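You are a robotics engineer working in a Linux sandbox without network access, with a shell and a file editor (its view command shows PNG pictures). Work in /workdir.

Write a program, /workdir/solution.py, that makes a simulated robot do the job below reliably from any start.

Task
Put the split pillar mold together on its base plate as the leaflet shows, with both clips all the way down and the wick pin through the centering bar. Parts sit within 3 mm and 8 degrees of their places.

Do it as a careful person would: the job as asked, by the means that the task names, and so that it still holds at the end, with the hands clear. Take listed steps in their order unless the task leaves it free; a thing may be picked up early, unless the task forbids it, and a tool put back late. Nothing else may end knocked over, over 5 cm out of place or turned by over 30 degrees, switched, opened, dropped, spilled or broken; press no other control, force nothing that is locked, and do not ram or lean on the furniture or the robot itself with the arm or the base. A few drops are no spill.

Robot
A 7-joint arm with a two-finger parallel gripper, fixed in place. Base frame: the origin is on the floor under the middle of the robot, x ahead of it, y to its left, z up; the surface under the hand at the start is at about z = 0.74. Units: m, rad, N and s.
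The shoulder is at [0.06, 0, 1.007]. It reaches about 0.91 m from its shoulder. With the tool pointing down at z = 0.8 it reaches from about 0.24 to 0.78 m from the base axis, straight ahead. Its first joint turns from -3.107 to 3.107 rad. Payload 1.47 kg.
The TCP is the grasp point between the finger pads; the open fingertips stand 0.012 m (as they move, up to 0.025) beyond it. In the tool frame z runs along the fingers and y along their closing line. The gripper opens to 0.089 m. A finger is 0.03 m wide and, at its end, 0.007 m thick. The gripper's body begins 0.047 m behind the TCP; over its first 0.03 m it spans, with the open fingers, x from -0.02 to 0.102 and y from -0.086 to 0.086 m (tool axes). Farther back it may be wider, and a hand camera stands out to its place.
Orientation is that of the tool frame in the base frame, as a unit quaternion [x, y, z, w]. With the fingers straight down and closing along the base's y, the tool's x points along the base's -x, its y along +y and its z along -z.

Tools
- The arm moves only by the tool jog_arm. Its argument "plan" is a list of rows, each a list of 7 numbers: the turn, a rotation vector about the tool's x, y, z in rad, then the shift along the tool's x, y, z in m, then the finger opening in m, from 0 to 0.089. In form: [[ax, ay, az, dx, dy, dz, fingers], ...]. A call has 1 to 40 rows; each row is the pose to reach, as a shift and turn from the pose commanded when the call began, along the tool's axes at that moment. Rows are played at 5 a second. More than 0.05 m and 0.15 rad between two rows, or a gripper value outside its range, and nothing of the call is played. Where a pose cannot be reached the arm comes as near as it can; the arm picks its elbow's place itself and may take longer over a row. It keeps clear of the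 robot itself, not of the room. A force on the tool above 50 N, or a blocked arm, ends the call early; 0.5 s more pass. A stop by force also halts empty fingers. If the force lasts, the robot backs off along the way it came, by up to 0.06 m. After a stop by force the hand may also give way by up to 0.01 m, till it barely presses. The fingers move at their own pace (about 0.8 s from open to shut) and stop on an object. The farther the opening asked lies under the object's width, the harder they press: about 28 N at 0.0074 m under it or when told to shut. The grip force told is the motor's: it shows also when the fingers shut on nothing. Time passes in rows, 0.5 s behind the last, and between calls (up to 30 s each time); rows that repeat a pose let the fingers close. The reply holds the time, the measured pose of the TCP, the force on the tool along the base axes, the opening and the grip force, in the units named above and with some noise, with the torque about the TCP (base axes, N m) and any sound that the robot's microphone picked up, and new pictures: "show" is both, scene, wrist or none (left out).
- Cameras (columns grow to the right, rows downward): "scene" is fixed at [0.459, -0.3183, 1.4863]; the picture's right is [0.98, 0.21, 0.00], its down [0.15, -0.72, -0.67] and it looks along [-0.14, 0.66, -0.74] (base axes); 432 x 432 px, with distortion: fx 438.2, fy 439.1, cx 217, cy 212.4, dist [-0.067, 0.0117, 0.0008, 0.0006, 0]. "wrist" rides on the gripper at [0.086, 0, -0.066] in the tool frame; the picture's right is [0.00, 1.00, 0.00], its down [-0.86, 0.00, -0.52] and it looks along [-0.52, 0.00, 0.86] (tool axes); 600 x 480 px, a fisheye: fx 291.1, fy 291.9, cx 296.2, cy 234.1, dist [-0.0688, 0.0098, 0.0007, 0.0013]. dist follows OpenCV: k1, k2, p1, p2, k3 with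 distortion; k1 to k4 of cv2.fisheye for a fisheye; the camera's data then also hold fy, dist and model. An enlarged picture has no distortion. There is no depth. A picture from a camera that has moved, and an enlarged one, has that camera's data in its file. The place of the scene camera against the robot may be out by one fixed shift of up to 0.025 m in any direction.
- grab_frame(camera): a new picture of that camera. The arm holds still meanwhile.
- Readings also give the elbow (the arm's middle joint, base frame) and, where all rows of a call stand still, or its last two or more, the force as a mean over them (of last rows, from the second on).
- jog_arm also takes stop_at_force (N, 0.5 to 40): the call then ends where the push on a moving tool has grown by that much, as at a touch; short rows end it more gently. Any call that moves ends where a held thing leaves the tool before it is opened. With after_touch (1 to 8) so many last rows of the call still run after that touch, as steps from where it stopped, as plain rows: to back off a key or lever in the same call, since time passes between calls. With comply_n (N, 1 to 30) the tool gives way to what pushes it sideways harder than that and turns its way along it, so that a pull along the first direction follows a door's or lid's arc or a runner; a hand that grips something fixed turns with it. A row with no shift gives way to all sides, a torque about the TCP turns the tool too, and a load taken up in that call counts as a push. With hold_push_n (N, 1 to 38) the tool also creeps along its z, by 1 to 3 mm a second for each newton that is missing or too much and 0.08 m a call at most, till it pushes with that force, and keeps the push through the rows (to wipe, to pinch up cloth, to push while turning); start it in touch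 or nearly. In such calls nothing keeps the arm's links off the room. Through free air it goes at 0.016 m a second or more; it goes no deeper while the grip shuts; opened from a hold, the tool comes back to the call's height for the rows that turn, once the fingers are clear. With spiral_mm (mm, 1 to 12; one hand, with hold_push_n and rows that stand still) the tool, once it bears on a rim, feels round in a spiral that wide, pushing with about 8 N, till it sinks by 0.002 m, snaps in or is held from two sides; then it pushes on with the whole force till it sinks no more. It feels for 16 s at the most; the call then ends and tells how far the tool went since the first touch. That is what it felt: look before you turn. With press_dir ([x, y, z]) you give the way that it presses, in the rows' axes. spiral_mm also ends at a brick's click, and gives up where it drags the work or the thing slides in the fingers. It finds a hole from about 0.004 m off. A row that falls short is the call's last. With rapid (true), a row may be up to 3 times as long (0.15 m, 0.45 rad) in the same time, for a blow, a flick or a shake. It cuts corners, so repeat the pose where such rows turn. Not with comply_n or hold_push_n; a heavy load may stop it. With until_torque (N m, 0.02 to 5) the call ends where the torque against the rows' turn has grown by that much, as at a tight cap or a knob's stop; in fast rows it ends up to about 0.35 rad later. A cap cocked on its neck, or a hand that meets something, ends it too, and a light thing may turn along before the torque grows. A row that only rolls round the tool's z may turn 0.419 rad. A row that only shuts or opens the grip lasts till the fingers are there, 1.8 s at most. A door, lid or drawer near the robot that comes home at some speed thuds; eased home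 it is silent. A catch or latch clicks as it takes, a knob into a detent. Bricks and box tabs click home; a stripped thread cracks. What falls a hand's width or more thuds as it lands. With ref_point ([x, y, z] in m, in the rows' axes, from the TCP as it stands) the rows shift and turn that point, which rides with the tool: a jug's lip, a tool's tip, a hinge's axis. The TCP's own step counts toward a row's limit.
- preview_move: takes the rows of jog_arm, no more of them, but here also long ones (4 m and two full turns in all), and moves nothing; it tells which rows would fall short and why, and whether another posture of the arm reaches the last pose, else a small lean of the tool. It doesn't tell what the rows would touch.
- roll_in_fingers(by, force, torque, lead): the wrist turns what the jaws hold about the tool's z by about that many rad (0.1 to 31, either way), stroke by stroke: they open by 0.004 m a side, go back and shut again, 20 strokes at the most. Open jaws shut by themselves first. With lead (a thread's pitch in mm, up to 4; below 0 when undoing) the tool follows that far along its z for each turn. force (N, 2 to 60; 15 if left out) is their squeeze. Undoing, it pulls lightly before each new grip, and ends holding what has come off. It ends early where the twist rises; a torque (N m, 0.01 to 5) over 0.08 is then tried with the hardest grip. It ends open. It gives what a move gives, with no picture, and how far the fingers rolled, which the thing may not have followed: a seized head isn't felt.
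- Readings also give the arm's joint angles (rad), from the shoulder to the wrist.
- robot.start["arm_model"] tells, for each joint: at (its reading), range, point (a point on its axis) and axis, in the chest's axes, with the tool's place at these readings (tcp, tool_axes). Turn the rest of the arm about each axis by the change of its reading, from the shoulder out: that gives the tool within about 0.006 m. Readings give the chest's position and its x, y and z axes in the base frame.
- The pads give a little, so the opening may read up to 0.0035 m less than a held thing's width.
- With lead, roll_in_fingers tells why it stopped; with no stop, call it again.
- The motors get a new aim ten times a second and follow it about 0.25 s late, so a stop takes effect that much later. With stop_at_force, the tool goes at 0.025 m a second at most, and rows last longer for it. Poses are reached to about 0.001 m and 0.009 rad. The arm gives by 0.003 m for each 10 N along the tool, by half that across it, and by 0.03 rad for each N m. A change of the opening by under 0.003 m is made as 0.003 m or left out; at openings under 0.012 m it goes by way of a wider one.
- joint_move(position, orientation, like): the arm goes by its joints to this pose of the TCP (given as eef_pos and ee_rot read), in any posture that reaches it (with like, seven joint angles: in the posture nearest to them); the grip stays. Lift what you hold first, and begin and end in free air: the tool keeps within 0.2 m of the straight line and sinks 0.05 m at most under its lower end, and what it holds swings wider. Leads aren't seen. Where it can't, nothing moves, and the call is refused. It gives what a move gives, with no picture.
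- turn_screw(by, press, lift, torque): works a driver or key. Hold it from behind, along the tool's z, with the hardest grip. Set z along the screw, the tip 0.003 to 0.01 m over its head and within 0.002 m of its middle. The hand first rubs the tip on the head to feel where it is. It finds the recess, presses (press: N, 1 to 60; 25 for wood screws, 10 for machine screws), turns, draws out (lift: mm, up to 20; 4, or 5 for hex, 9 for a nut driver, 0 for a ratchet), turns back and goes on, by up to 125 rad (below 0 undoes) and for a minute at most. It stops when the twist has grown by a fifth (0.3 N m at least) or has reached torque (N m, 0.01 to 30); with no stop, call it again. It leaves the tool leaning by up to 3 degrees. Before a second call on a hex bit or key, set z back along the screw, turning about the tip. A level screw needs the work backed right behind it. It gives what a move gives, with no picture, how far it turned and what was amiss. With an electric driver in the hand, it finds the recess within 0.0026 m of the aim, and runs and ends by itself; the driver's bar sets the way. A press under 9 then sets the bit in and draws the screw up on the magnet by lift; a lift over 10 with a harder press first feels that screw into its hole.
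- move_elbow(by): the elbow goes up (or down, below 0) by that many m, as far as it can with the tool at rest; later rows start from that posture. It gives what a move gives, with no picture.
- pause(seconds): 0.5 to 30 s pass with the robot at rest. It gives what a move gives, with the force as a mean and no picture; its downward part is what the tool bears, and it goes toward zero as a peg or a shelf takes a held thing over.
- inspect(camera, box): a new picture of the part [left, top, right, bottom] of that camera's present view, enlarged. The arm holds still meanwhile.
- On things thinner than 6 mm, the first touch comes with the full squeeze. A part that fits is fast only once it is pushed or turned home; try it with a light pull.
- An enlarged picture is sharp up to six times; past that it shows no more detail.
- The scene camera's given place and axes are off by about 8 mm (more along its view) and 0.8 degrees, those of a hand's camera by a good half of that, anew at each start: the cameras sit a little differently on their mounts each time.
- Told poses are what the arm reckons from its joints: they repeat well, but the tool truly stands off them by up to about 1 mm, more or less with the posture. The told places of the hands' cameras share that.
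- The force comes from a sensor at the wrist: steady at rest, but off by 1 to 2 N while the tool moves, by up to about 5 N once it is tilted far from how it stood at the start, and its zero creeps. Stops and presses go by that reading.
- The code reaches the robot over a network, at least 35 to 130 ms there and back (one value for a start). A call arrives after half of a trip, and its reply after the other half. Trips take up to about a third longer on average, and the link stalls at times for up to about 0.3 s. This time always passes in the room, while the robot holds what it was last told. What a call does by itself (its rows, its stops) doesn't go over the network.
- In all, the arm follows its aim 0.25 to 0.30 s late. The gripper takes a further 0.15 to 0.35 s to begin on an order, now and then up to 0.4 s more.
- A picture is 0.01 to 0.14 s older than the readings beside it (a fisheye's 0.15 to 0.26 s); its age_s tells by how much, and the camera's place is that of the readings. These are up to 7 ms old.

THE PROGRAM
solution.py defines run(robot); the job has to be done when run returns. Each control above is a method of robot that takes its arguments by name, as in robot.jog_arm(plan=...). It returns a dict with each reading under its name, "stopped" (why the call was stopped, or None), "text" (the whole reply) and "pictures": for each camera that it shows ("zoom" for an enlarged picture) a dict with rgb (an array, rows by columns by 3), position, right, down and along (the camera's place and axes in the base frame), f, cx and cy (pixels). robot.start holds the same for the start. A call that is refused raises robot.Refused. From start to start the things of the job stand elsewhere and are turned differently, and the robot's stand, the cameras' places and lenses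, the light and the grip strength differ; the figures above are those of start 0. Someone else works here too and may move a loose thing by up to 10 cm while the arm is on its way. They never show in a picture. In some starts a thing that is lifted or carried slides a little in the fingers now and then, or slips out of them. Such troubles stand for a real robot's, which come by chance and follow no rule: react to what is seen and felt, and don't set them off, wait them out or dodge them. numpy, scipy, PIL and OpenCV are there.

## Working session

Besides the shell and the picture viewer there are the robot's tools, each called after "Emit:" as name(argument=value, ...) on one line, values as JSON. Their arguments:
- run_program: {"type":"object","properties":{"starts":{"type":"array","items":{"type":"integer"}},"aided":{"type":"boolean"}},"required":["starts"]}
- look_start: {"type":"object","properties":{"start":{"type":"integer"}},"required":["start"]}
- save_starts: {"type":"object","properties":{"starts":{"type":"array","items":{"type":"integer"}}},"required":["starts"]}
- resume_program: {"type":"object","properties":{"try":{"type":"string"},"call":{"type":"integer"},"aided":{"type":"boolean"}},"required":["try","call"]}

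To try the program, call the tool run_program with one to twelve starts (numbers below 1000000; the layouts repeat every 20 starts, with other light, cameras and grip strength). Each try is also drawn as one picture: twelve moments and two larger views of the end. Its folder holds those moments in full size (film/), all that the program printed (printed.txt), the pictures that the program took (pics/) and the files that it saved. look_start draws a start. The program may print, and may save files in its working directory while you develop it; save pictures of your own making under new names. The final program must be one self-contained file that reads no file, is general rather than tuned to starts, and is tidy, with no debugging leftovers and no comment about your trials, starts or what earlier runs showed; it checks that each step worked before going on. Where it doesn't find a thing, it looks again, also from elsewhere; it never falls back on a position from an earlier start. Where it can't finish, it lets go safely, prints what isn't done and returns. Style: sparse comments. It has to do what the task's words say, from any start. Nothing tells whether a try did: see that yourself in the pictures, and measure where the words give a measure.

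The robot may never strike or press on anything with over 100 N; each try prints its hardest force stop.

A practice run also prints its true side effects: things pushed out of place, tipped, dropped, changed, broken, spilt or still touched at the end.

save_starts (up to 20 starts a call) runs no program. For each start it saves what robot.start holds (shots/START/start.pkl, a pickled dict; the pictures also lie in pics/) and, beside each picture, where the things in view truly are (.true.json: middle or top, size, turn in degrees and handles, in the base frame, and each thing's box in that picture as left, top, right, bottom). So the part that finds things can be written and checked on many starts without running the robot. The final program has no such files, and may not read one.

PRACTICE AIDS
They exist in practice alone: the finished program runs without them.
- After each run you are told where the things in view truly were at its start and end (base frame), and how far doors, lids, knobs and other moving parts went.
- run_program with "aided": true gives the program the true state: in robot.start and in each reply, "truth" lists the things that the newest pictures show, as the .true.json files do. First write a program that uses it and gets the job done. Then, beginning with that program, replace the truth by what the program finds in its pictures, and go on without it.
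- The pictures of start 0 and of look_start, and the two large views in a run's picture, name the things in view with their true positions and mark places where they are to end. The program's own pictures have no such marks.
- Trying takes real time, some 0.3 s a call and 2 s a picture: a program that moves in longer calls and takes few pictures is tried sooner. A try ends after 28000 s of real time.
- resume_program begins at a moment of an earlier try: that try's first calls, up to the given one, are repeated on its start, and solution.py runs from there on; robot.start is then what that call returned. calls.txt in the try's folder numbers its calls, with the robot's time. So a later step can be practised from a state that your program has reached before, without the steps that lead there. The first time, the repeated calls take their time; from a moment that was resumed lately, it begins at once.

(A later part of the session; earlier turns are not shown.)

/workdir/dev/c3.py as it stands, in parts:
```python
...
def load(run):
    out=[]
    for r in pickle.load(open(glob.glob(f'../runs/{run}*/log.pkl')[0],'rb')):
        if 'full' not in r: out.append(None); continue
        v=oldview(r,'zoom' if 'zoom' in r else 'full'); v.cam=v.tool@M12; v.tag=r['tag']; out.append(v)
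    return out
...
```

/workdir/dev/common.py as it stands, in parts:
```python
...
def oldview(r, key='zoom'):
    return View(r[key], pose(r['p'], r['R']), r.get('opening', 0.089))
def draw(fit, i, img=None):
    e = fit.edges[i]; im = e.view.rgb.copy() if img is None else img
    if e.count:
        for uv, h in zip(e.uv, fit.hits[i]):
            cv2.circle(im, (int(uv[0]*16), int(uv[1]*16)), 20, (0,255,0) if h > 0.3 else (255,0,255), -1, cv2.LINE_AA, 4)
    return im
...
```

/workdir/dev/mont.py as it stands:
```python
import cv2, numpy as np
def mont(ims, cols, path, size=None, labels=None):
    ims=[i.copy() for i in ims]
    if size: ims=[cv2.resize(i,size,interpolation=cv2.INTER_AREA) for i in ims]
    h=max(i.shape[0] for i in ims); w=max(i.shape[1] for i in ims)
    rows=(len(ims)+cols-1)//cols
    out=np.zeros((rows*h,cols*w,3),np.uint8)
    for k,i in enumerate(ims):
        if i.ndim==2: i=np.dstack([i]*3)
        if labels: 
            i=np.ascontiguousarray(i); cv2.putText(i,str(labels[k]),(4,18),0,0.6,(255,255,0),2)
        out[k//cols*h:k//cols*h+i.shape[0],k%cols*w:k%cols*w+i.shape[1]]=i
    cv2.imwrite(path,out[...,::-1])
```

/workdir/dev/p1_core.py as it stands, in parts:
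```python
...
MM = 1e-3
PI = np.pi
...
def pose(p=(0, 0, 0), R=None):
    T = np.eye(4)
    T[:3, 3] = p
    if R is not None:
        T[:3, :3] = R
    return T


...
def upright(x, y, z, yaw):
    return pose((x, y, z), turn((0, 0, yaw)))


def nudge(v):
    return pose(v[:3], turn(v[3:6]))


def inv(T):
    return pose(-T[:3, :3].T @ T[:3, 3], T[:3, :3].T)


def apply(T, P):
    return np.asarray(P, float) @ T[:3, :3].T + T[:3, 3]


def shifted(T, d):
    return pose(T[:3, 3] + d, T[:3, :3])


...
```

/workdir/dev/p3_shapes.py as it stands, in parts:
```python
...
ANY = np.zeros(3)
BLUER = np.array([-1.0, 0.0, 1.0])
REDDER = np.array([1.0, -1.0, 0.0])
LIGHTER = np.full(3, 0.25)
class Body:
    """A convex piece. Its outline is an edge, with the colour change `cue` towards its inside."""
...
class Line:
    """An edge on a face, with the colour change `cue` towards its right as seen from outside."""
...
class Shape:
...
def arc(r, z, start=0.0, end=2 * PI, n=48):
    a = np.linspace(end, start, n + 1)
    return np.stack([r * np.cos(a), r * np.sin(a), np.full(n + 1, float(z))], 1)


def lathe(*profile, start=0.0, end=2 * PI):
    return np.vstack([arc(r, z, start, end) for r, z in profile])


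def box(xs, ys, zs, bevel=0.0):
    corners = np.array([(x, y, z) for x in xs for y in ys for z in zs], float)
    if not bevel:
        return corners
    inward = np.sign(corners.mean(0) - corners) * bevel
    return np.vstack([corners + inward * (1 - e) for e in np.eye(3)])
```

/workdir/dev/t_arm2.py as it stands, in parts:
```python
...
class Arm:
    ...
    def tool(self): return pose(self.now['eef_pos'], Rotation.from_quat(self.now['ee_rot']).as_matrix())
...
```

Emit:
run_program(starts=[2,5,8,11], aided=true)

```text
start 2: the program ran to its end; ended at 279 s after 246 calls; force stops 0; side effects: none; picture: runs/008_start2/film.png
truly, at the start (base frame, m): mold base plate middle [0.373, 0.152, 0.75], turned 150.0 degrees; mold seal middle [0.581, 0.039, 0.748], turned -47.0 degrees; wick pin middle [0.488, -0.034, 0.82], turned -115.0 degrees; mold half middle [0.498, 0.262, 0.79], turned -94.0 degrees; mold half middle [0.463, -0.267, 0.79], turned 95.0 degrees; mold clip middle [0.435, -0.109, 0.769], turned -75.0 degrees; mold clip middle [0.307, 0.32, 0.769], turned 98.0 degrees; pouring collar middle [0.514, 0.166, 0.754], turned -119.0 degrees; centering bar middle [0.393, 0.003, 0.748], turned 51.0 degrees; wick pin holder middle [0.488, -0.034, 0.751], turned -115.0 degrees
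truly, at the end (base frame, m): mold base plate middle [0.373, 0.152, 0.75], turned 150.0 degrees; wick pin middle [0.373, 0.152, 0.827], turned -82.0 degrees; mold half middle [0.368, 0.141, 0.803], turned 150.0 degrees; mold half middle [0.38, 0.163, 0.803], turned -30.0 degrees; mold clip middle [0.344, 0.169, 0.8], turned 151.0 degrees; pouring collar middle [0.374, 0.152, 0.856], turned -113.0 degrees; centering bar middle [0.374, 0.152, 0.871], turned 150.0 degrees; wick pin holder middle [0.488, -0.034, 0.751], turned -115.0 degrees; pillar mold leaflet middle [0.746, 0.263, 0.873], turned -89.0 degrees
n row 23: the force on the tool changed by as much as was asked; the commanded pose now lies on the row's line, as far along as the tool got {'stopped in row 23': "the force on the tool changed by as much as was asked; the commanded pose now lies on the row's line, as far along as the tool got"}
   rest -0.7 z 0.8353 F [-0.2, -0.3, -0.3] o 0.0175 [ 0.7  1.   0.  -2.5 -1.4 -4.7]  {'mean force': [-0.14, -0.25, -0.07]}
     [33.2 -1.6 47. ] 149.0 0
mold clip 190.0
   grip 0.0175 (array([-0.1,  0.5, 28.5]), 0, 0)
   hover 0.0175 0.0175 0.0175 (array([-0.1, -0. , 29.1]), 0, 0)
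   down 0.3 z 0.8363 F [-1.1, -0.4, 1.3] o 0.0175 [ 1.4  0.2  0.  -0.9  4.4  1.6] stopped in row 23: the force on the tool changed by as much as was asked; the commanded pose now lies on the row's line, as far along as the tool got {'stopped in row 23': "the force on the tool changed by as much as was asked; the commanded pose now lies on the row's line, as far along as the tool got"}
   rest 0.3 z 0.8363 F [-0.9, -0.1, 0.4] o 0.0175 [ 1.6  0.2  0.  -3.3  3.   1.6]  {'mean force': [-0.78, -0.19, 0.52]}
     [33.6 -0.2 47. ] 151.0 0
     [-34.   -1.1  47. ] -30.0 0
pouring collar 222.3
   grip 0.0571 (array([ 0.1, -0.2, 13.8]), -139, 0)
   hover 0.0571 0.0571 0.0571 (array([ 0.4, -0.5, 13.9]), -139, 0)
   down 0.0 z 0.8794 F [0.1, -0.1, 0.3] o 0.0571 [ 1.1  0.4  0.   0.   0.  -1.2] stopped in row 7: the force on the tool changed by as much as was asked; the commanded pose now lies on the row's line, as far along as the tool got {'stopped in row 7': "the force on the tool changed by as much as was asked; the commanded pose now lies on the row's line, as far along as the tool got"}
   rest 0.1 z 0.8795 F [0.3, 0.0, -0.2] o 0.0571 [ 0.8  0.2  0.1  0.   0.  -1.2]  {'mean force': [0.23, 0.01, -0.09]}
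     [ -0.9  -0.5 103. ] -113.0 0
centering bar 249.0
   grip 0.0158 (array([ 0. , -0.1,  9. ]), 0, 0)
   hover 0.0158 0.0158 0.0158 (array([-0.1, -0.3,  8.1]), 0, 0)
   down -0.6 z 0.8968 F [-0.1, 0.1, 0.6] o 0.0158 [ 0.6  0.2  0.   3.   3.3 -4.7] stopped in row 10: the force on the tool changed by as much as was asked; the commanded pose now lies on the row's line, as far along as the tool got {'stopped in row 10': "the force on the tool changed by as much as was asked; the commanded pose now lies on the row's line, as far along as the tool got"}
   rest -0.6 z 0.8968 F [0.0, -0.3, 0.3] o 0.0158 [ 0.5  0.1  0.   3.   3.3 -4.7]  {'mean force': [0.08, -0.17, 0.28]}
     [ -0.9  -0.5 118. ] 150.0 0

start 5: the program ran to its end; ended at 282 s after 246 calls; force stops 0; side effects: none; picture: runs/008_start5/film.png
truly, at the start (base frame, m): mold base plate middle [0.429, -0.024, 0.75], turned -14.0 degrees; mold seal middle [0.358, 0.114, 0.748], turned -131.0 degrees; wick pin middle [0.648, -0.159, 0.82], turned -86.0 degrees; mold half middle [0.452, 0.099, 0.79], turned -62.0 degrees; mold half middle [0.618, -0.306, 0.79], turned 99.0 degrees; mold clip middle [0.445, -0.254, 0.769], turned -66.0 degrees; mold clip middle [0.452, 0.252, 0.769], turned 89.0 degrees; pouring collar middle [0.569, 0.291, 0.754], turned 10.0 degrees; centering bar middle [0.328, -0.037, 0.748], turned 90.0 degrees; fall candle middle [0.427, 0.54, 0.824], turned -86.0 degrees; pillar mold leaflet middle [0.731, 0.123, 0.873], turned -94.0 degrees; fall candle middle [0.435, 0.682, 0.824], turned -83.0 degrees
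truly, at the end (base frame, m): mold base plate middle [0.429, -0.024, 0.75], turned -14.0 degrees; wick pin middle [0.43, -0.024, 0.827], turned -74.0 degrees; mold half middle [0.433, -0.012, 0.803], turned -13.0 degrees; mold half middle [0.427, -0.036, 0.803], turned 167.0 degrees; mold clip middle [0.463, -0.032, 0.8], turned -13.0 degrees; mold clip middle [0.397, -0.016, 0.8], turned 167.0 degrees; pouring collar middle [0.43, -0.023, 0.856], turned -21.0 degrees; centering bar middle [0.429, -0.024, 0.871], turned -14.0 degrees; wick pin holder middle [0.648, -0.159, 0.751], turned -86.0 degrees; pillar mold leaflet middle [0.731, 0.123, 0.873], turned -94.0 degrees
  2.5 -4.4] stopped in row 23: the force on the tool changed by as much as was asked; the commanded pose now lies on the row's line, as far along as the tool got {'stopped in row 23': "the force on the tool changed by as much as was asked; the commanded pose now lies on the row's line, as far along as the tool got"}
   rest -0.5 z 0.8355 F [-0.9, 0.3, 0.5] o 0.0177 [ 1.1 -0.4  0.  -3.7  2.5 -4.4]  {'mean force': [-0.83, 0.24, 0.68]}
     [35.9  0.7 47. ] -14.0 0
mold clip 186.9
   grip 0.0177 (array([-0. ,  0.2, 29.3]), 0, 0)
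   hover 0.0177 0.0177 0.0177 (array([-1.4, -0.5, 29. ]), 1, 0)
   down 0.0 z 0.8360 F [-0.6, 0.1, 1.0] o 0.0177 [ 0.4 -0.4  0.  -2.   0.2  1.8] stopped in row 22: the force on the tool changed by as much as was asked; the commanded pose now lies on the row's line, as far along as the tool got {'stopped in row 22': "the force on the tool changed by as much as was asked; the commanded pose now lies on the row's line, as far along as the tool got"}
   rest 0.0 z 0.8360 F [-0.1, -0.1, -0.1] o 0.0177 [ 0.4 -0.4  0.  -2.   0.2  1.8]  {'mean force': [-0.12, 0.0, 0.12]}
     [34.9  0.5 47. ] -14.0 0
     [-32.    0.3  47. ] 167.0 0
pouring collar 218.6
   grip 0.0571 (array([ 0.8, -0.4, 14. ]), -20, 0)
   hover 0.0571 0.0571 0.0571 (array([ 0.6, -0.7, 14.2]), -20, 0)
   down -0.1 z 0.8793 F [0.2, -0.1, 0.1] o 0.0571 [ 1.1  0.1  0.  -1.5 -1.4 -0.1] stopped in row 7: the force on the tool changed by as much as was asked; the commanded pose now lies on the row's line, as far along as the tool got {'stopped in row 7': "the force on the tool changed by as much as was asked; the commanded pose now lies on the row's line, as far along as the tool got"}
   rest -0.1 z 0.8793 F [0.5, 0.2, 0.1] o 0.0571 [-0.3 -0.1  0.  -1.6 -4.2 -0.1]  {'mean force': [0.52, 0.08, 0.11]}
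     [  0.   0. 103.] -24.0 0
centering bar 250.6
   grip 0.016 (array([ 0.3, -0.3,  9. ]), 0, 0)
   hover 0.016 0.016 0.016 (array([-0.1,  0. ,  8.6]), 0, 0)
   down -0.7 z 0.8967 F [-0.3, 0.0, 0.6] o 0.016 [ 0.1 -0.2  0.  -2.5 -3.7  1.8] stopped in row 11: the force on the tool changed by as much as was asked; the commanded pose now lies on the row's line, as far along as the tool got {'stopped in row 11': "the force on the tool changed by as much as was asked; the commanded pose now lies on the row's line, as far along as the tool got"}
   rest -0.7 z 0.8967 F [-0.2, -0.1, 0.0] o 0.016 [ 0.1 -0.2  0.  -2.5 -3.7  1.8]  {'mean force': [-0.14, 0.02, 0.1]}
     [  0.   0. 118.] -14.0 0

start 8: the program ran to its end; ended at 299 s after 246 calls; force stops 0; side effects: none; picture: runs/008_start8/film.png
truly, at the start (base frame, m): mold base plate middle [0.521, 0.025, 0.75], turned -85.0 degrees; mold seal middle [0.398, 0.057, 0.748], turned -110.0 degrees; wick pin middle [0.655, -0.079, 0.82], turned -111.0 degrees; mold half middle [0.488, 0.213, 0.79], turned -43.0 degrees; mold half middle [0.488, -0.131, 0.79], turned 82.0 degrees; mold clip middle [0.404, -0.088, 0.769], turned -70.0 degrees; mold clip middle [0.523, 0.276, 0.769], turned 115.0 degrees; pouring collar middle [0.409, 0.344, 0.754], turned 73.0 degrees; centering bar middle [0.709, -0.177, 0.748], turned 33.0 degrees; wick pin holder middle [0.655, -0.079, 0.751], turned -111.0 degrees
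truly, at the end (base frame, m): mold base plate middle [0.521, 0.025, 0.75], turned -85.0 degrees; wick pin middle [0.521, 0.025, 0.827], turned -101.0 degrees; mold half middle [0.534, 0.026, 0.803], turned -85.0 degrees; mold half middle [0.509, 0.024, 0.803], turned 95.0 degrees; mold clip middle [0.525, -0.008, 0.8], turned -85.0 degrees; mold clip middle [0.519, 0.059, 0.8], turned 95.0 degrees; pouring collar middle [0.321, 0.301, 0.754], turned 66.0 degrees; centering bar middle [0.521, 0.026, 0.854], turned -85.0 degrees; wick pin holder middle [0.655, -0.079, 0.751], turned -111.0 degrees; pillar mold leaflet middle [0.818, 0.192, 0.873], turned -87.0 degrees; sample candle pair middle [0.825, -0.169, 0.834], turned 88.0 degrees
2   0.   -1.6 -10.1  -1.2]  {'mean force': [-0.18, -0.29, -0.63]}
     [ 0.1 13.  50. ] -85.0 0
     [ -0. -12.  50.] 95.0 0
mold clip 167.3
   grip 0.0176 (array([ 0.1, -0.1, 28.9]), 0, 1)
   hover 0.0176 0.0176 0.0176 (array([ 0.2, -0.4, 29.2]), 0, 1)
   down 0.1 z 0.8361 F [-1.0, -0.2, 1.7] o 0.0176 [ 1.2 -0.2  0.   7.   1.7  1.8] stopped in row 23: the force on the tool changed by as much as was asked; the commanded pose now lies on the row's line, as far along as the tool got {'stopped in row 23': "the force on the tool changed by as much as was asked; the commanded pose now lies on the row's line, as far along as the tool got"}
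   rest 0.1 z 0.8361 F [-0.5, -0.3, 0.4] o 0.0176 [ 1.4 -0.2  0.   7.   1.7  1.8]  {'mean force': [-0.58, -0.32, 0.84]}
     [33.2  1.1 47. ] -85.0 0
mold clip 201.7
   grip 0.0176 (array([ 1.2, -0.4, 29.1]), 0, 0)
   hover 0.0176 0.0176 0.0176 (array([ 0.9, -0.2, 29.5]), 0, 0)
   down -0.1 z 0.8359 F [-0.7, -0.6, 1.2] o 0.0176 [ 1.4  0.4  0.  -4.3  1.2  1.8] stopped in row 23: the force on the tool changed by as much as was asked; the commanded pose now lies on the row's line, as far along as the tool got {'stopped in row 23': "the force on the tool changed by as much as was asked; the commanded pose now lies on the row's line, as far along as the tool got"}
   rest -0.1 z 0.8359 F [-0.7, -0.1, 0.5] o 0.0176 [ 1.6  0.5  0.  -4.3  1.2  1.8]  {'mean force': [-0.64, -0.48, 0.78]}
     [33.2  1.1 47. ] -85.0 0
     [-34.   1.  47.] 95.0 0
pouring collar 235.8
   grip 0.0 (array([-93.1,  31.8,  13.5]), 21, 0)
   hover 0.0 0.0 0.0 (array([-189.8,  286.2, -122.5]), 63, 0)
   down 37.4 z 0.9168 F [0.1, -0.4, 4.1] o 0.0 [ 15.    0.2   0.    4.5 -62.1   1. ] stopped in row 4: the force on the tool changed by as much as was asked; the commanded pose now lies on the row's line, as far along as the tool got {'stopped in row 4': "the force on the tool changed by as much as was asked; the commanded pose now lies on the row's line, as far along as the tool got"}
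   rest 37.7 z 0.9171 F [0.3, -0.3, 3.7] o 0.0 [ 14.8   0.9   0.3   4.5 -62.1   1. ]  {'mean force': [0.16, -0.32, 3.55]}
centering bar 266.0
   grip 0.016 (array([-0.5,  0.5,  8.9]), 0, 0)
   hover 0.016 0.016 0.016 (array([-0.6, -0.1,  8.3]), 0, 0)
   down -11.7 z 0.8857 F [0.0, -0.2, 0.0] o 0.016 [ 0.3 -0.2  0.3 -1.2 -4.3 -1. ]  
   rest -11.5 z 0.8859 F [0.2, -0.1, -0.1] o 0.016 [ 0.3 -0.2  0.5 -1.2 -4.3 -1. ]  {'mean force': [-0.01, -0.1, 0.18]}
     [ -1.    0.1 101. ] -85.0 0

start 11: the program ran to its end; ended at 286 s after 246 calls; force stops 0; side effects: none; picture: runs/008_start11/film.png
truly, at the start (base frame, m): mold base plate middle [0.341, 0.346, 0.75], turned 99.0 degrees; mold seal middle [0.279, 0.502, 0.748], turned 35.0 degrees; wick pin middle [0.605, 0.317, 0.82], turned -77.0 degrees; mold half middle [0.358, 0.506, 0.79], turned -44.0 degrees; mold half middle [0.66, 0.204, 0.79], turned 152.0 degrees; mold clip middle [0.53, 0.231, 0.769], turned -38.0 degrees; mold clip middle [0.22, 0.449, 0.769], turned 176.0 degrees; pouring collar middle [0.181, 0.649, 0.754], turned -144.0 degrees; centering bar middle [0.566, 0.177, 0.748], turned -152.0 degrees; pillar mold leaflet middle [0.474, 0.637, 0.873], turned -41.0 degrees; wick pin holder middle [0.605, 0.317, 0.751], turned -77.0 degrees
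truly, at the end (base frame, m): mold base plate middle [0.341, 0.346, 0.75], turned 99.0 degrees; wick pin middle [0.341, 0.346, 0.827], turned -55.0 degrees; mold half middle [0.33, 0.345, 0.803], turned 99.0 degrees; mold half middle [0.354, 0.348, 0.803], turned -81.0 degrees; mold clip middle [0.337, 0.38, 0.8], turned 99.0 degrees; mold clip middle [0.347, 0.313, 0.8], turned -81.0 degrees; pouring collar middle [0.341, 0.346, 0.856], turned -172.0 degrees; centering bar middle [0.341, 0.346, 0.871], turned 99.0 degrees; pillar mold leaflet middle [0.474, 0.637, 0.873], turned -41.0 degrees; wick pin holder middle [0.605, 0.317, 0.751], turned -77.0 degrees
.2] stopped in row 23: the force on the tool changed by as much as was asked; the commanded pose now lies on the row's line, as far along as the tool got {'stopped in row 23': "the force on the tool changed by as much as was asked; the commanded pose now lies on the row's line, as far along as the tool got"}
   rest -0.4 z 0.8356 F [-0.4, -0.1, 0.6] o 0.0176 [ 1.1  1.   0.  -5.6 -0.4 -4.2]  {'mean force': [-0.46, -0.23, 0.71]}
     [33.2 -1.2 47. ] 99.0 0
mold clip 192.2
   grip 0.0176 (array([ 0.4, -0.2, 28.8]), 0, 1)
   hover 0.0176 0.0176 0.0176 (array([ 0.9, -0.4, 28.7]), 0, 0)
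   down 0.1 z 0.8361 F [-0.4, -0.6, 0.9] o 0.0176 [ 1.   0.7  0.   0.2 -2.8 -4.2] stopped in row 23: the force on the tool changed by as much as was asked; the commanded pose now lies on the row's line, as far along as the tool got {'stopped in row 23': "the force on the tool changed by as much as was asked; the commanded pose now lies on the row's line, as far along as the tool got"}
   rest 0.1 z 0.8361 F [-0.4, -0.4, 0.2] o 0.0176 [ 1.   0.8  0.   0.2 -2.8 -4.2]  {'mean force': [-0.4, -0.62, 0.53]}
     [33.2 -1.2 47. ] 99.0 0
     [-33.5  -0.8  47. ] -81.0 0
pouring collar 226.5
   grip 0.0572 (array([ 0.1, -0. , 14. ]), 137, 0)
   hover 0.0572 0.0572 0.0572 (array([-0.1,  0.9, 14.3]), 137, 0)
   down -0.2 z 0.8792 F [0.4, -0.2, 0.2] o 0.0572 [ 1.1  0.8  0.  -1.2  2.6 -3.1] stopped in row 7: the force on the tool changed by as much as was asked; the commanded pose now lies on the row's line, as far along as the tool got {'stopped in row 7': "the force on the tool changed by as much as was asked; the commanded pose now lies on the row's line, as far along as the tool got"}
   rest -0.2 z 0.8792 F [0.2, 0.3, -0.1] o 0.0572 [ 0.8  0.6  0.  -3.1  3.2 -3.1]  {'mean force': [0.25, 0.01, 0.08]}
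     [  0.   0. 103.] -172.0 0
centering bar 254.3
   grip 0.0158 (array([-0.2, -0.3,  8.9]), 0, 0)
   hover 0.0158 0.0158 0.0158 (array([-0.4,  0.4,  6.5]), 0, 0)
   down 2.3 z 0.8997 F [-0.2, -0.1, 1.0] o 0.0158 [ 0.6  0.1  0.   3.  -2.6  1.5] stopped in row 10: the force on the tool changed by as much as was asked; the commanded pose now lies on the row's line, as far along as the tool got {'stopped in row 10': "the force on the tool changed by as much as was asked; the commanded pose now lies on the row's line, as far along as the tool got"}
   rest 2.2 z 0.8996 F [-0.3, -0.2, 0.3] o 0.0158 [-0.2  0.1 -0.1  3.  -2.6  1.5]  {'mean force': [0.06, -0.07, 0.38]}
     [  0.   0. 118.] 99.0 0
```

```bash
cd /workdir; for s in 2 5 8 11; do echo == $s; grep -E "^[a-z]|hover|MOVED|LOST|down|rest" runs/008_start$s/printed.txt | sed 's/stopped in row \([0-9]*\).*/STOP \1/; s/(array(//; s/  */ /g; s/{.mean.*//' | awk '/^[a-z]/{printf "\n%s:",$0; next} /down/{printf " | %s %s %s%s%s %s",$1,$2,$6,$7,$8,$NF; next} /rest/{next} {printf "%s",$0}'; echo; done; python3 - <<'EOF'
import pickle
for s in (8,):
    L=pickle.load(open(f'runs/008_start{s}/log.pkl','rb'))
    for r in L:
        if 'collar' in r['tag']: print(r['tag'], r['p'], [t['centre'] for t in r['truth'] if 'collar' in t['name']])
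EOF
```

```text
== 2

mold seal 32.6: hover 0.0393 0.0393 0.0393 [-0. , -0.4, 7.3]), -51, 0) | down -1.2 [-0.6,-0.6,1.4] 6
wick pin 64.5: hover 0.004 0.004 0.004 [ 0.3, 0.1, 65.8]), -110, 0) | down 2.0 [0.0,-0.3,0.0] 5
mold half 92.1: hover 0.0488 0.0488 0.0488 [-0.2, 11.4, 50.1]), 0, 0) | down -0.6 [-0.2,0.4,-1.6] 9
mold half 122.0: hover 0.0488 0.0488 0.0488 [ 0.3, 12.2, 50.4]), 0, 0) | down -2.7 [0.2,0.3,-1.0] 10
mold clip 155.7: hover 0.0175 0.0175 0.0175 [ 0. , -0.5, 28.8]), 0, 1) | down -0.7 [-0.4,-0.3,1.4] 23
mold clip 190.0: hover 0.0175 0.0175 0.0175 [-0.1, -0. , 29.1]), 0, 0) | down 0.3 [-1.1,-0.4,1.3] 23
pouring collar 222.3: hover 0.0571 0.0571 0.0571 [ 0.4, -0.5, 13.9]), -139, 0) | down 0.0 [0.1,-0.1,0.3] 7
centering bar 249.0: hover 0.0158 0.0158 0.0158 [-0.1, -0.3, 8.1]), 0, 0) | down -0.6 [-0.1,0.1,0.6] 10
== 5

mold seal 32.5: hover 0.0391 0.0391 0.0391 [-0.2, 0.6, 8.4]), -152, 0) | down -1.9 [-0.4,0.0,0.8] 7
wick pin 63.3: hover 0.0041 0.0041 0.0041 [ 0.2, -1.1, 66.5]), -70, 0) | down -0.4 [0.0,0.2,0.0] 6
mold half 90.9: hover 0.049 0.049 0.049 [ 0.1, 12.5, 50. ]), -1, 0) | down -0.3 [0.2,-0.2,-0.1] 9
mold half 119.8: hover 0.049 0.049 0.049 [ 0.2, 11.6, 49.8]), 1, 1) | down -0.2 [0.2,-0.1,0.2] 9
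mold clip 154.9: hover 0.0177 0.0177 0.0177 [ 0.3, 0.3, 29.8]), 0, 1) | down -0.5 [-1.0,0.1,1.2] 23
mold clip 186.9: hover 0.0177 0.0177 0.0177 [-1.4, -0.5, 29. ]), 1, 0) | down 0.0 [-0.6,0.1,1.0] 22
pouring collar 218.6: hover 0.0571 0.0571 0.0571 [ 0.6, -0.7, 14.2]), -20, 0) | down -0.1 [0.2,-0.1,0.1] 7
centering bar 250.6: hover 0.016 0.016 0.016 [-0.1, 0. , 8.6]), 0, 0) | down -0.7 [-0.3,0.0,0.6] 11
== 8

mold seal 36.0: hover 0.0392 0.0392 0.0392 [0.3, 0. , 8. ]), -119, 0) | down -0.8 [-0.3,0.0,-0.6] 7
wick pin 67.8: hover 0.004 0.004 0.004 [ 0.2, 0. , 65.9]), -104, 0) | down 0.5 [-0.5,-0.1,0.8] 6
mold half 97.7: hover 0.0488 0.0488 0.0488 [-0.2, 11.6, 49.8]), 0, 0) | down 0.1 [0.5,-0.6,-0.2] 9
mold half 131.2: hover 0.0488 0.0488 0.0488 [ 0.5, 11.6, 49.1]), 0, 0) | down -0.0 [-0.3,-0.3,-0.1] 9
mold clip 167.3: hover 0.0176 0.0176 0.0176 [ 0.2, -0.4, 29.2]), 0, 1) | down 0.1 [-1.0,-0.2,1.7] 23
mold clip 201.7: hover 0.0176 0.0176 0.0176 [ 0.9, -0.2, 29.5]), 0, 0) | down -0.1 [-0.7,-0.6,1.2] 23
pouring collar 235.8: hover 0.0 0.0 0.0 [-189.8, 286.2, -122.5]), 63, 0) | down 37.4 [0.1,-0.4,4.1] 4
centering bar 266.0: hover 0.016 0.016 0.016 [-0.6, -0.1, 8.3]), 0, 0) | down -11.7 [0.0,-0.2,0.0] ]
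== 11

mold seal 33.6: hover 0.0392 0.0392 0.0392 [0.3, 0.2, 8.2]), -32, 0) | down -1.4 [-0.3,-0.8,1.5] 7
wick pin 64.4: hover 0.004 0.004 0.004 [-0.1, 0.2, 62.9]), -106, 0) | down 2.5 [0.1,-0.6,1.2] 5
mold half 93.4: hover 0.049 0.049 0.049 [ 0. , 11.2, 48. ]), -2, 2) | down 0.9 [-0.3,0.0,-0.1] 9
mold half 124.2: hover 0.0482 0.0482 0.0482 [ 0.5, 12. , 49. ]), 0, 0) | down -0.4 [0.1,0.1,-1.1] 9
mold clip 160.9: hover 0.0176 0.0176 0.0176 [-1.2, -0.1, 29.4]), 0, 1) | down -0.4 [-0.5,-0.1,1.2] 23
mold clip 192.2: hover 0.0176 0.0176 0.0176 [ 0.9, -0.4, 28.7]), 0, 0) | down 0.1 [-0.4,-0.6,0.9] 23
pouring collar 226.5: hover 0.0572 0.0572 0.0572 [-0.1, 0.9, 14.3]), 137, 0) | down -0.2 [0.4,-0.2,0.2] 7
centering bar 254.3: hover 0.0158 0.0158 0.0158 [-0.4, 0.4, 6.5]), 0, 0) | down 2.3 [-0.2,-0.1,1.0] 10
pouring collar_pre [0.409  0.3438 0.8374] [[0.409, 0.344, 0.754]]
pouring collar_gripped [0.4096 0.3438 0.7777] [[0.321, 0.301, 0.754]]
pouring collar_hover [0.5235 0.0248 0.916 ] [[0.321, 0.301, 0.754]]
pouring collar_held [0.5235 0.0248 0.916 ] [[0.321, 0.301, 0.754]]
pouring collar_after [0.532  0.0257 0.9753] [[0.321, 0.301, 0.754]]
```

```bash
cd /workdir; for s in 2 5 8 11; do echo == $s; head -13 runs/008_start$s/printed.txt | sed 's/stopped in row \([0-9]*\).*/STOP \1/; s/(array(//; s/  */ /g; s/{.mean.*//' | grep -v "rest\|grip\|^mold half"; done; grep -n "" runs/007_start12/calls.txt | sed -n '12,30p' | cut -c1-80 | tr '\n' ';'
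```

```text
== 2
mold seal 32.6
 hover 0.0393 0.0393 0.0393 [-0. , -0.4, 7.3]), -51, 0)
 down -1.2 z 0.7835 F [-0.6, -0.6, 1.4] o 0.0389 [-0.4 0.4 0. -2.3 3.8 -0.2] STOP 6
 [-0. 0. 11.] -30.0 0
wick pin 64.5
 hover 0.004 0.004 0.004 [ 0.3, 0.1, 65.8]), -110, 0)
 down 2.0 z 0.8845 F [0.0, -0.3, 0.0] o 0.004 [ 0.5 -0.3 0. 1.1 1.7 -0.2] STOP 5
 [-0.9 -0.5 74. ] -82.0 0
== 5
mold seal 32.5
 hover 0.0391 0.0391 0.0391 [-0.2, 0.6, 8.4]), -152, 0)
 down -1.9 z 0.7828 F [-0.4, 0.0, 0.8] o 0.0391 [ 0.4 -0.6 0. 0.1 2.8 2.7] STOP 7
 [1. 0.2 8. ] -155.0 0
wick pin 63.3
 hover 0.0041 0.0041 0.0041 [ 0.2, -1.1, 66.5]), -70, 0)
 down -0.4 z 0.8821 F [0.0, 0.2, 0.0] o 0.0041 [ 0.7 0.1 0. -0.1 -2.8 -2.9] STOP 6
 [ 1. 0.2 74. ] -74.0 0
== 8
mold seal 36.0
 hover 0.0392 0.0392 0.0392 [0.3, 0. , 8. ]), -119, 0)
 down -0.8 z 0.7839 F [-0.3, 0.0, -0.6] o 0.0392 [ 0.1 -0.1 0. 1.4 1.5 -0.4] STOP 7
 [0. 0. 8.] -116.0 0
wick pin 67.8
 hover 0.004 0.004 0.004 [ 0.2, 0. , 65.9]), -104, 0)
 down 0.5 z 0.8830 F [-0.5, -0.1, 0.8] o 0.004 [ 0.8 0.3 0. 1.4 1.5 -3.3] STOP 6
 [ 0. 0. 74.] -101.0 0
== 11
mold seal 33.6
 hover 0.0392 0.0392 0.0392 [0.3, 0.2, 8.2]), -32, 0)
 down -1.4 z 0.7833 F [-0.3, -0.8, 1.5] o 0.0392 [ 0.1 0.4 0. 0.7 1.9 -1.3] STOP 7
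 [0. 0. 8.] 19.0 0
wick pin 64.4
 hover 0.004 0.004 0.004 [-0.1, 0.2, 62.9]), -106, 0)
 down 2.5 z 0.8850 F [0.1, -0.6, 1.2] o 0.004 [ 0.2 0.2 0. -1.2 2.6 1.3] STOP 5
 [ 0. 0. 74.] -55.0 0
12:12 14.3 s joint_move;13:13 15.9 s jog_arm;14:14 16.0 s grab_frame;15:15 16.1 s inspect;16:16 16.2 s grab_frame;17:17 16.3 s inspect;18:18 17.5 s jog_arm;19:19 18.7 s jog_arm;20:20 19.8 s jog_arm;21:21 21.1 s jog_arm;22:22 22.3 s jog_arm;23:23 23.5 s jog_arm;24:24 24.7 s jog_arm;25:25 25.9 s jog_arm;26:26 27.1 s jog_arm;27:27 28.4 s jog_arm;28:28 30.0 s jog_arm;29:29 32.0 s jog_arm;30:30 32.1 s grab_frame;
```

```bash
cd /workdir/dev; cat >> p3_shapes.py <<'EOF'


def loop(points, z):
    """A closed outline from its corners, given anticlockwise."""
    return [(x, y, z) for x, y in [*points, points[0]][::-1]]


def plate_shape(bare):
    top = np.vstack([box((-65, 65), (-50, 50), (12.2,)), box((-64.2, 64.2), (-49.2, 49.2), (13,))])
    stud = [Line(arc(2, 20), LIGHTER, step=0.8 * MM)] if bare else []
    return Shape([Body(top, BLUER)], stud, 3)


def seal_shape():
    return Shape([Body(lathe((20.5, 0.3), (20.5, 14.3), (18.6, 16)), REDDER)],
                 [Line(arc(4.25, 14.4), -LIGHTER, step=1.2 * MM)])


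def pin_shape():
    return Shape([Body(lathe((2, 11), (2, 126), (0.7, 132)), ANY, where=lambda P, way: P[:, 2] > 0.02),
                  Body(lathe((13, 8), (13, 11)))],
                 [Line(arc(12.6, 11), ANY, behind=(0,), step=1.0 * MM)], 4)


def half_shape():
    tube = Body(lathe((24.4, 0), (24.4, 99.2), (23.6, 100), end=PI), ANY, behind=(1, 2, 3, 4),
                where=lambda P, way: (np.hypot(P[:, 0], P[:, 1]) > 0.024) & (P[:, 2] < 0.098))
    flanges, feet, lines = [], [], []
    for k, s in enumerate((1, -1)):
        flange = np.vstack([box((22 * s, 36 * s), (0, 5), (18, 76)), box((22 * s, 34.3 * s), (0, 1), (87,))])
        flanges.append(Body(flange, ANY, behind=(0, 3 + k), where=lambda P, way: np.abs(P[:, 0]) > 0.026))
        feet.append(Body(box((21.4 * s, 41 * s), (0, 8), (0, 18)), ANY, behind=(0, 1 + k),
                         where=lambda P, way: (np.abs(P[:, 0]) > 0.026) & (P[:, 2] < 0.0175)))
        ledge = [(25 * s, 8, 18), (41 * s, 8, 18), (41 * s, 0, 18), (37 * s, 0, 18)][::s]
        lines.append(Line(ledge, BLUER, behind=(0, 1 + k), step=1.2 * MM))
        lines.append(Line([(23.4 * s, 0, 100), (21.4 * s, 0, 100)][::s], BLUER, step=0.5 * MM))
    lines += [Line(arc(23.6, 100, end=PI), BLUER, step=1.5 * MM),
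              Line(arc(21.2, 100, end=PI)[::-1], BLUER, step=1.5 * MM)]
    return Shape([tube, *flanges, *feet], lines, 3)


def clip_shape():
    face = [(-6.5, -8.9), (6.5, -8.9), (6.5, 8.9), (-6.5, 8.9), (-6.5, 4.3), (-2.6, 4.3), (-2.6, 6.2),
            (3.4, 6.2), (3.4, -6.2), (-2.6, -6.2), (-2.6, -4.3), (-6.5, -4.3)]
    solid = lambda P, way: (P[:, 0] > -0.006) | (np.abs(P[:, 1]) > 0.004)
    return Shape([Body(box((-6.5, 6.5), (-8.9, 8.9), (0, 58)), BLUER, where=solid)],
                 [Line(loop(face, 58), np.array([0, 0, 0.75]), step=1.0 * MM)], 1.5)


def collar_shape():
    return Shape([Body(lathe((28.4, 0), (28.4, 28)), REDDER, where=lambda P, way: P[:, 2] < 0.027)],
                 [Line(arc(28.3, 28), ANY), Line(arc(25.3, 28), -LIGHTER)], 3)


def bar_shape():
    low = lambda P, way: P[:, 2] < 0.0165
    feet = [Body(box((30 * s, 40 * s), (-8, 8), (0, 8)), ANY, behind=(0,), where=low) for s in (1, -1)]
    return Shape([Body(box((-40, 40), (-8, 8), (8, 17)), ANY, behind=(1, 2), where=low), *feet],
                 [Line(loop([(-40, -8), (40, -8), (40, 8), (-40, 8)], 17), ANY, step=1.5 * MM),
                  Line(arc(2.95, 17), -LIGHTER, step=0.6 * MM)], 3)


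def reach_of_fingers(opening):
    """How far the fingertips stand beyond the TCP; they swing forward as they shut."""
    return np.sqrt(0.055 ** 2 - (opening / 2 - 0.009) ** 2) - 0.030


def finger_bodies(opening):
    w, z = opening / 2 / MM, reach_of_fingers(opening) / MM
    bodies = []
    for s in (1, -1):
        bodies += [box((-15.5, 15.5), (s * w, s * (w + 7)), (z - 38, z)),
                   box((-8, 8), (s * w, s * (w + 13)), (z - 45, z - 8)),
                   np.vstack([box((-13, 13), (s * w, s * (w + 20)), (z - 40,)),
                              box((-13, 13), (s * w, s * (w + 42)), (z - 60, z - 70))])]
    return [b * MM for b in bodies] + [box((-20, 20), (-50, 50), (-47, -70)) * MM]
EOF
cat > ev.py <<'EOF'
from common import *
SH = {'mold seal': seal_shape(), 'wick pin': pin_shape(), 'mold half': half_shape(), 'mold clip': clip_shape(), 'pouring collar': collar_shape(), 'centering bar': bar_shape(), 'mold base plate': plate_shape(True)}
M0 = pose((0.0864, 0, -0.0658), np.array([[0, -0.8558, -0.5173], [1, 0, 0], [0, -0.5173, 0.8558]]))
def tp(t):
    T = upright(t['centre'][0], t['centre'][1], t['foot_top_z'][0], np.radians(t['yaw']))
    return T @ pose((0, -0.012, 0)) if t['name'] == 'mold half' else T
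def fingers(v): return [apply(inv(v.cam)@v.tool, b) for b in finger_bodies(v.opening)]
def load(run):
    L = pickle.load(open(f'../runs/{run}/log.pkl', 'rb'))
    for r in L: r['v'] = oldview(r); r['fv'] = oldview(r, 'full')
    C = [r['v'] for r in L if r['tag'] == 'calib']
    P0 = tp([t for r in L if r['tag'] == 'calib' for t in r['truth'] if 'plate' in t['name']][0])
    def sights(x):
        T = shifted(P0@upright(0,0,0,x[2]), (x[0], x[1], 0))
        return [(v, SH['mold base plate'], inv(v.tool@M0@nudge(x[3:]))@T, ()) for v in C]
    f = Fit(sights, [0.01, 0.01, 0.05]+[0.005]*3+[0.01]*3, 12*MM, fine=0.3*MM)
    print(run, f.x*1e3, '%.2f' % f.score, f.doubt*1e3)
    M = M0@nudge(f.x[3:])
    for r in L: r['v'].cam = r['fv'].cam = r['v'].tool@M
    return L, M
if __name__ == '__main__':
  ims = []
  for run in ('008_start2', '008_start5', '008_start8', '008_start11'):
    L, M = load(run)
    for r in L:
        if '_' not in r['tag']: continue
        n, st = r['tag'].split('_'); v = r['v']
        if st not in sys.argv[1:]: continue
        ts = [t for t in r['truth'] if t['name'] == n]
        t = min(ts, key=lambda t: np.linalg.norm(np.array(t['centre'])-v.tool[:3,3]-[0,0,-0.04])); T0 = tp(t)
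        if st == 'pre':
            f = Fit(lambda x: [(v, SH[n], inv(v.cam)@shifted(T0@upright(0,0,0,x[2]), (x[0], x[1], 0)), fingers(v))], [0.005, 0.005, 0.1], 4*MM)
            g = Fit(lambda x: [(v, SH[n], inv(v.cam)@shifted(T0@upright(0,0,0,x[2]), (x[0], x[1], x[3])), fingers(v))], [0.005, 0.005, 0.1, 0.005], 4*MM)
            print('  ', n.ljust(15), (v.tool[:2,:2].T@f.x[:2]*1e3).round(1), '%.1f' % np.degrees(f.x[2]), 'score %.2f' % f.score, f.count, 'free z %.1f' % (g.x[3]*1e3))
        else:
            G = inv(v.tool)@T0; c = pose((0, 0, 0.015))
            place = lambda x: c@nudge(x)@inv(c)@G
            f = Fit(lambda x: [(v, SH[n], inv(M)@place(x), fingers(v))], [0.003, 0.001, 0.004, 0.02, 0.1, 0.05], 5*MM)
            print('  ', n.ljust(15), st.ljust(7), 'foot', ((place(f.x)[:3,3]-G[:3,3])*1e3).round(1), 'y %.1f' % (place(f.x)[1,3]*1e3), np.degrees(f.x[3:]).round(1), t['tilt'], 'score %.2f' % f.score, f.count)
        if run in ('008_start5',): ims.append(draw(f, 0))
  mont(ims, 4, '../view/a.png', (480, 480))
EOF
python3 ev.py pre
```

```text
008_start2 [-0.318 -0.158  6.865  3.791 -3.643  6.012 -4.117 -2.865 -3.88 ] 0.79 [0.038 0.037 9.688 0.977 0.416 0.124 1.56  5.229 8.389]
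   mold seal       [-0.6 -0. ] -0.2 score 0.78 100 free z 0.8
   wick pin        [ 0.8 -0.1] 0.6 score 0.55 131 free z 6.6
   mold half       [-1.3 -0.4] -0.7 score 0.54 235 free z 2.3
   mold half       [-0.7 -0.2] -0.5 score 0.53 235 free z 2.2
   mold clip       [-1.2 -0.2] 0.0 score 0.82 202 free z 0.6
   mold clip       [-1.  0.] 0.1 score 0.76 202 free z -0.0
   pouring collar  [ 0.2 -0.6] 1.3 score 0.42 152 free z 2.3
   centering bar   [-1.  -0.3] 0.6 score 0.68 172 free z 2.0
008_start5 [ 0.026 -0.241  5.084  0.782  0.302  4.05   3.334 -1.917 -3.165] 0.80 [0.038 0.035 9.669 0.924 0.507 0.125 1.86  5.164 8.326]
   mold seal       [-1.7  0.1] -0.0 score 0.73 100 free z 1.5
   wick pin        [ 1.3 -0. ] -0.5 score 0.58 131 free z 6.5
   mold half       [-2.2  0.6] 1.7 score 0.49 232 free z 3.0
   mold half       [-1.3 -1.1] -1.1 score 0.48 232 free z 3.4
   mold clip       [-1.2  0.8] 0.5 score 0.78 202 free z 1.1
   mold clip       [-2.7  0. ] 0.5 score 0.76 202 free z 0.1
   pouring collar  [-0.3  0.3] 2.3 score 0.42 153 free z 2.5
   centering bar   [-1.2 -0.5] 0.8 score 0.69 170 free z 2.4
008_start8 [ 0.122 -0.481 -1.508 -1.958  0.579 -6.532 -9.67   3.26   2.5  ] 0.76 [0.036 0.039 9.627 0.982 0.542 0.134 1.917 5.241 8.23 ]
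   mold seal       [-0.6  0.5] 0.2 score 0.80 100 free z 0.8
   wick pin        [0.4 0.3] -0.4 score 0.66 131 free z 4.3
   mold half       [-0.8  1.6] 0.2 score 0.65 233 free z 1.8
   mold half       [-1. -0.] -0.3 score 0.60 234 free z 2.1
   mold clip       [-0.6  0.9] 0.6 score 0.82 202 free z 0.3
   mold clip       [-0.1  0.4] 0.1 score 0.80 202 free z -0.2
   pouring collar  [0.3 1.1] 4.2 score 0.40 153 free z 3.1
   centering bar   [0.2 0.9] -0.3 score 0.70 171 free z 2.0
008_start11 [-0.011  0.56  -8.076 -0.305  4.299  0.386 -0.243 -2.115  0.709] 0.78 [0.035 0.039 9.676 0.924 0.486 0.13  1.76  5.232 8.293]
   mold seal       [-1.3  0. ] -1.9 score 0.75 100 free z 1.3
   wick pin        [ 0.5 -0.3] 0.3 score 0.58 131 free z 5.9
   mold half       [-1.3 -0.3] -0.4 score 0.47 232 free z 3.0
   mold half       [-2.2 -0.7] -0.9 score 0.44 232 free z 3.1
   mold clip       [-2.1 -0.1] -0.1 score 0.81 202 free z 1.4
   mold clip       [-1.4  0.3] -0.4 score 0.78 202 free z 1.1
   pouring collar  [-2.1 -1.2] 2.6 score 0.40 153 free z 2.6
   centering bar   [-1.4 -0. ] 0.1 score 0.70 171 free z 2.3
```

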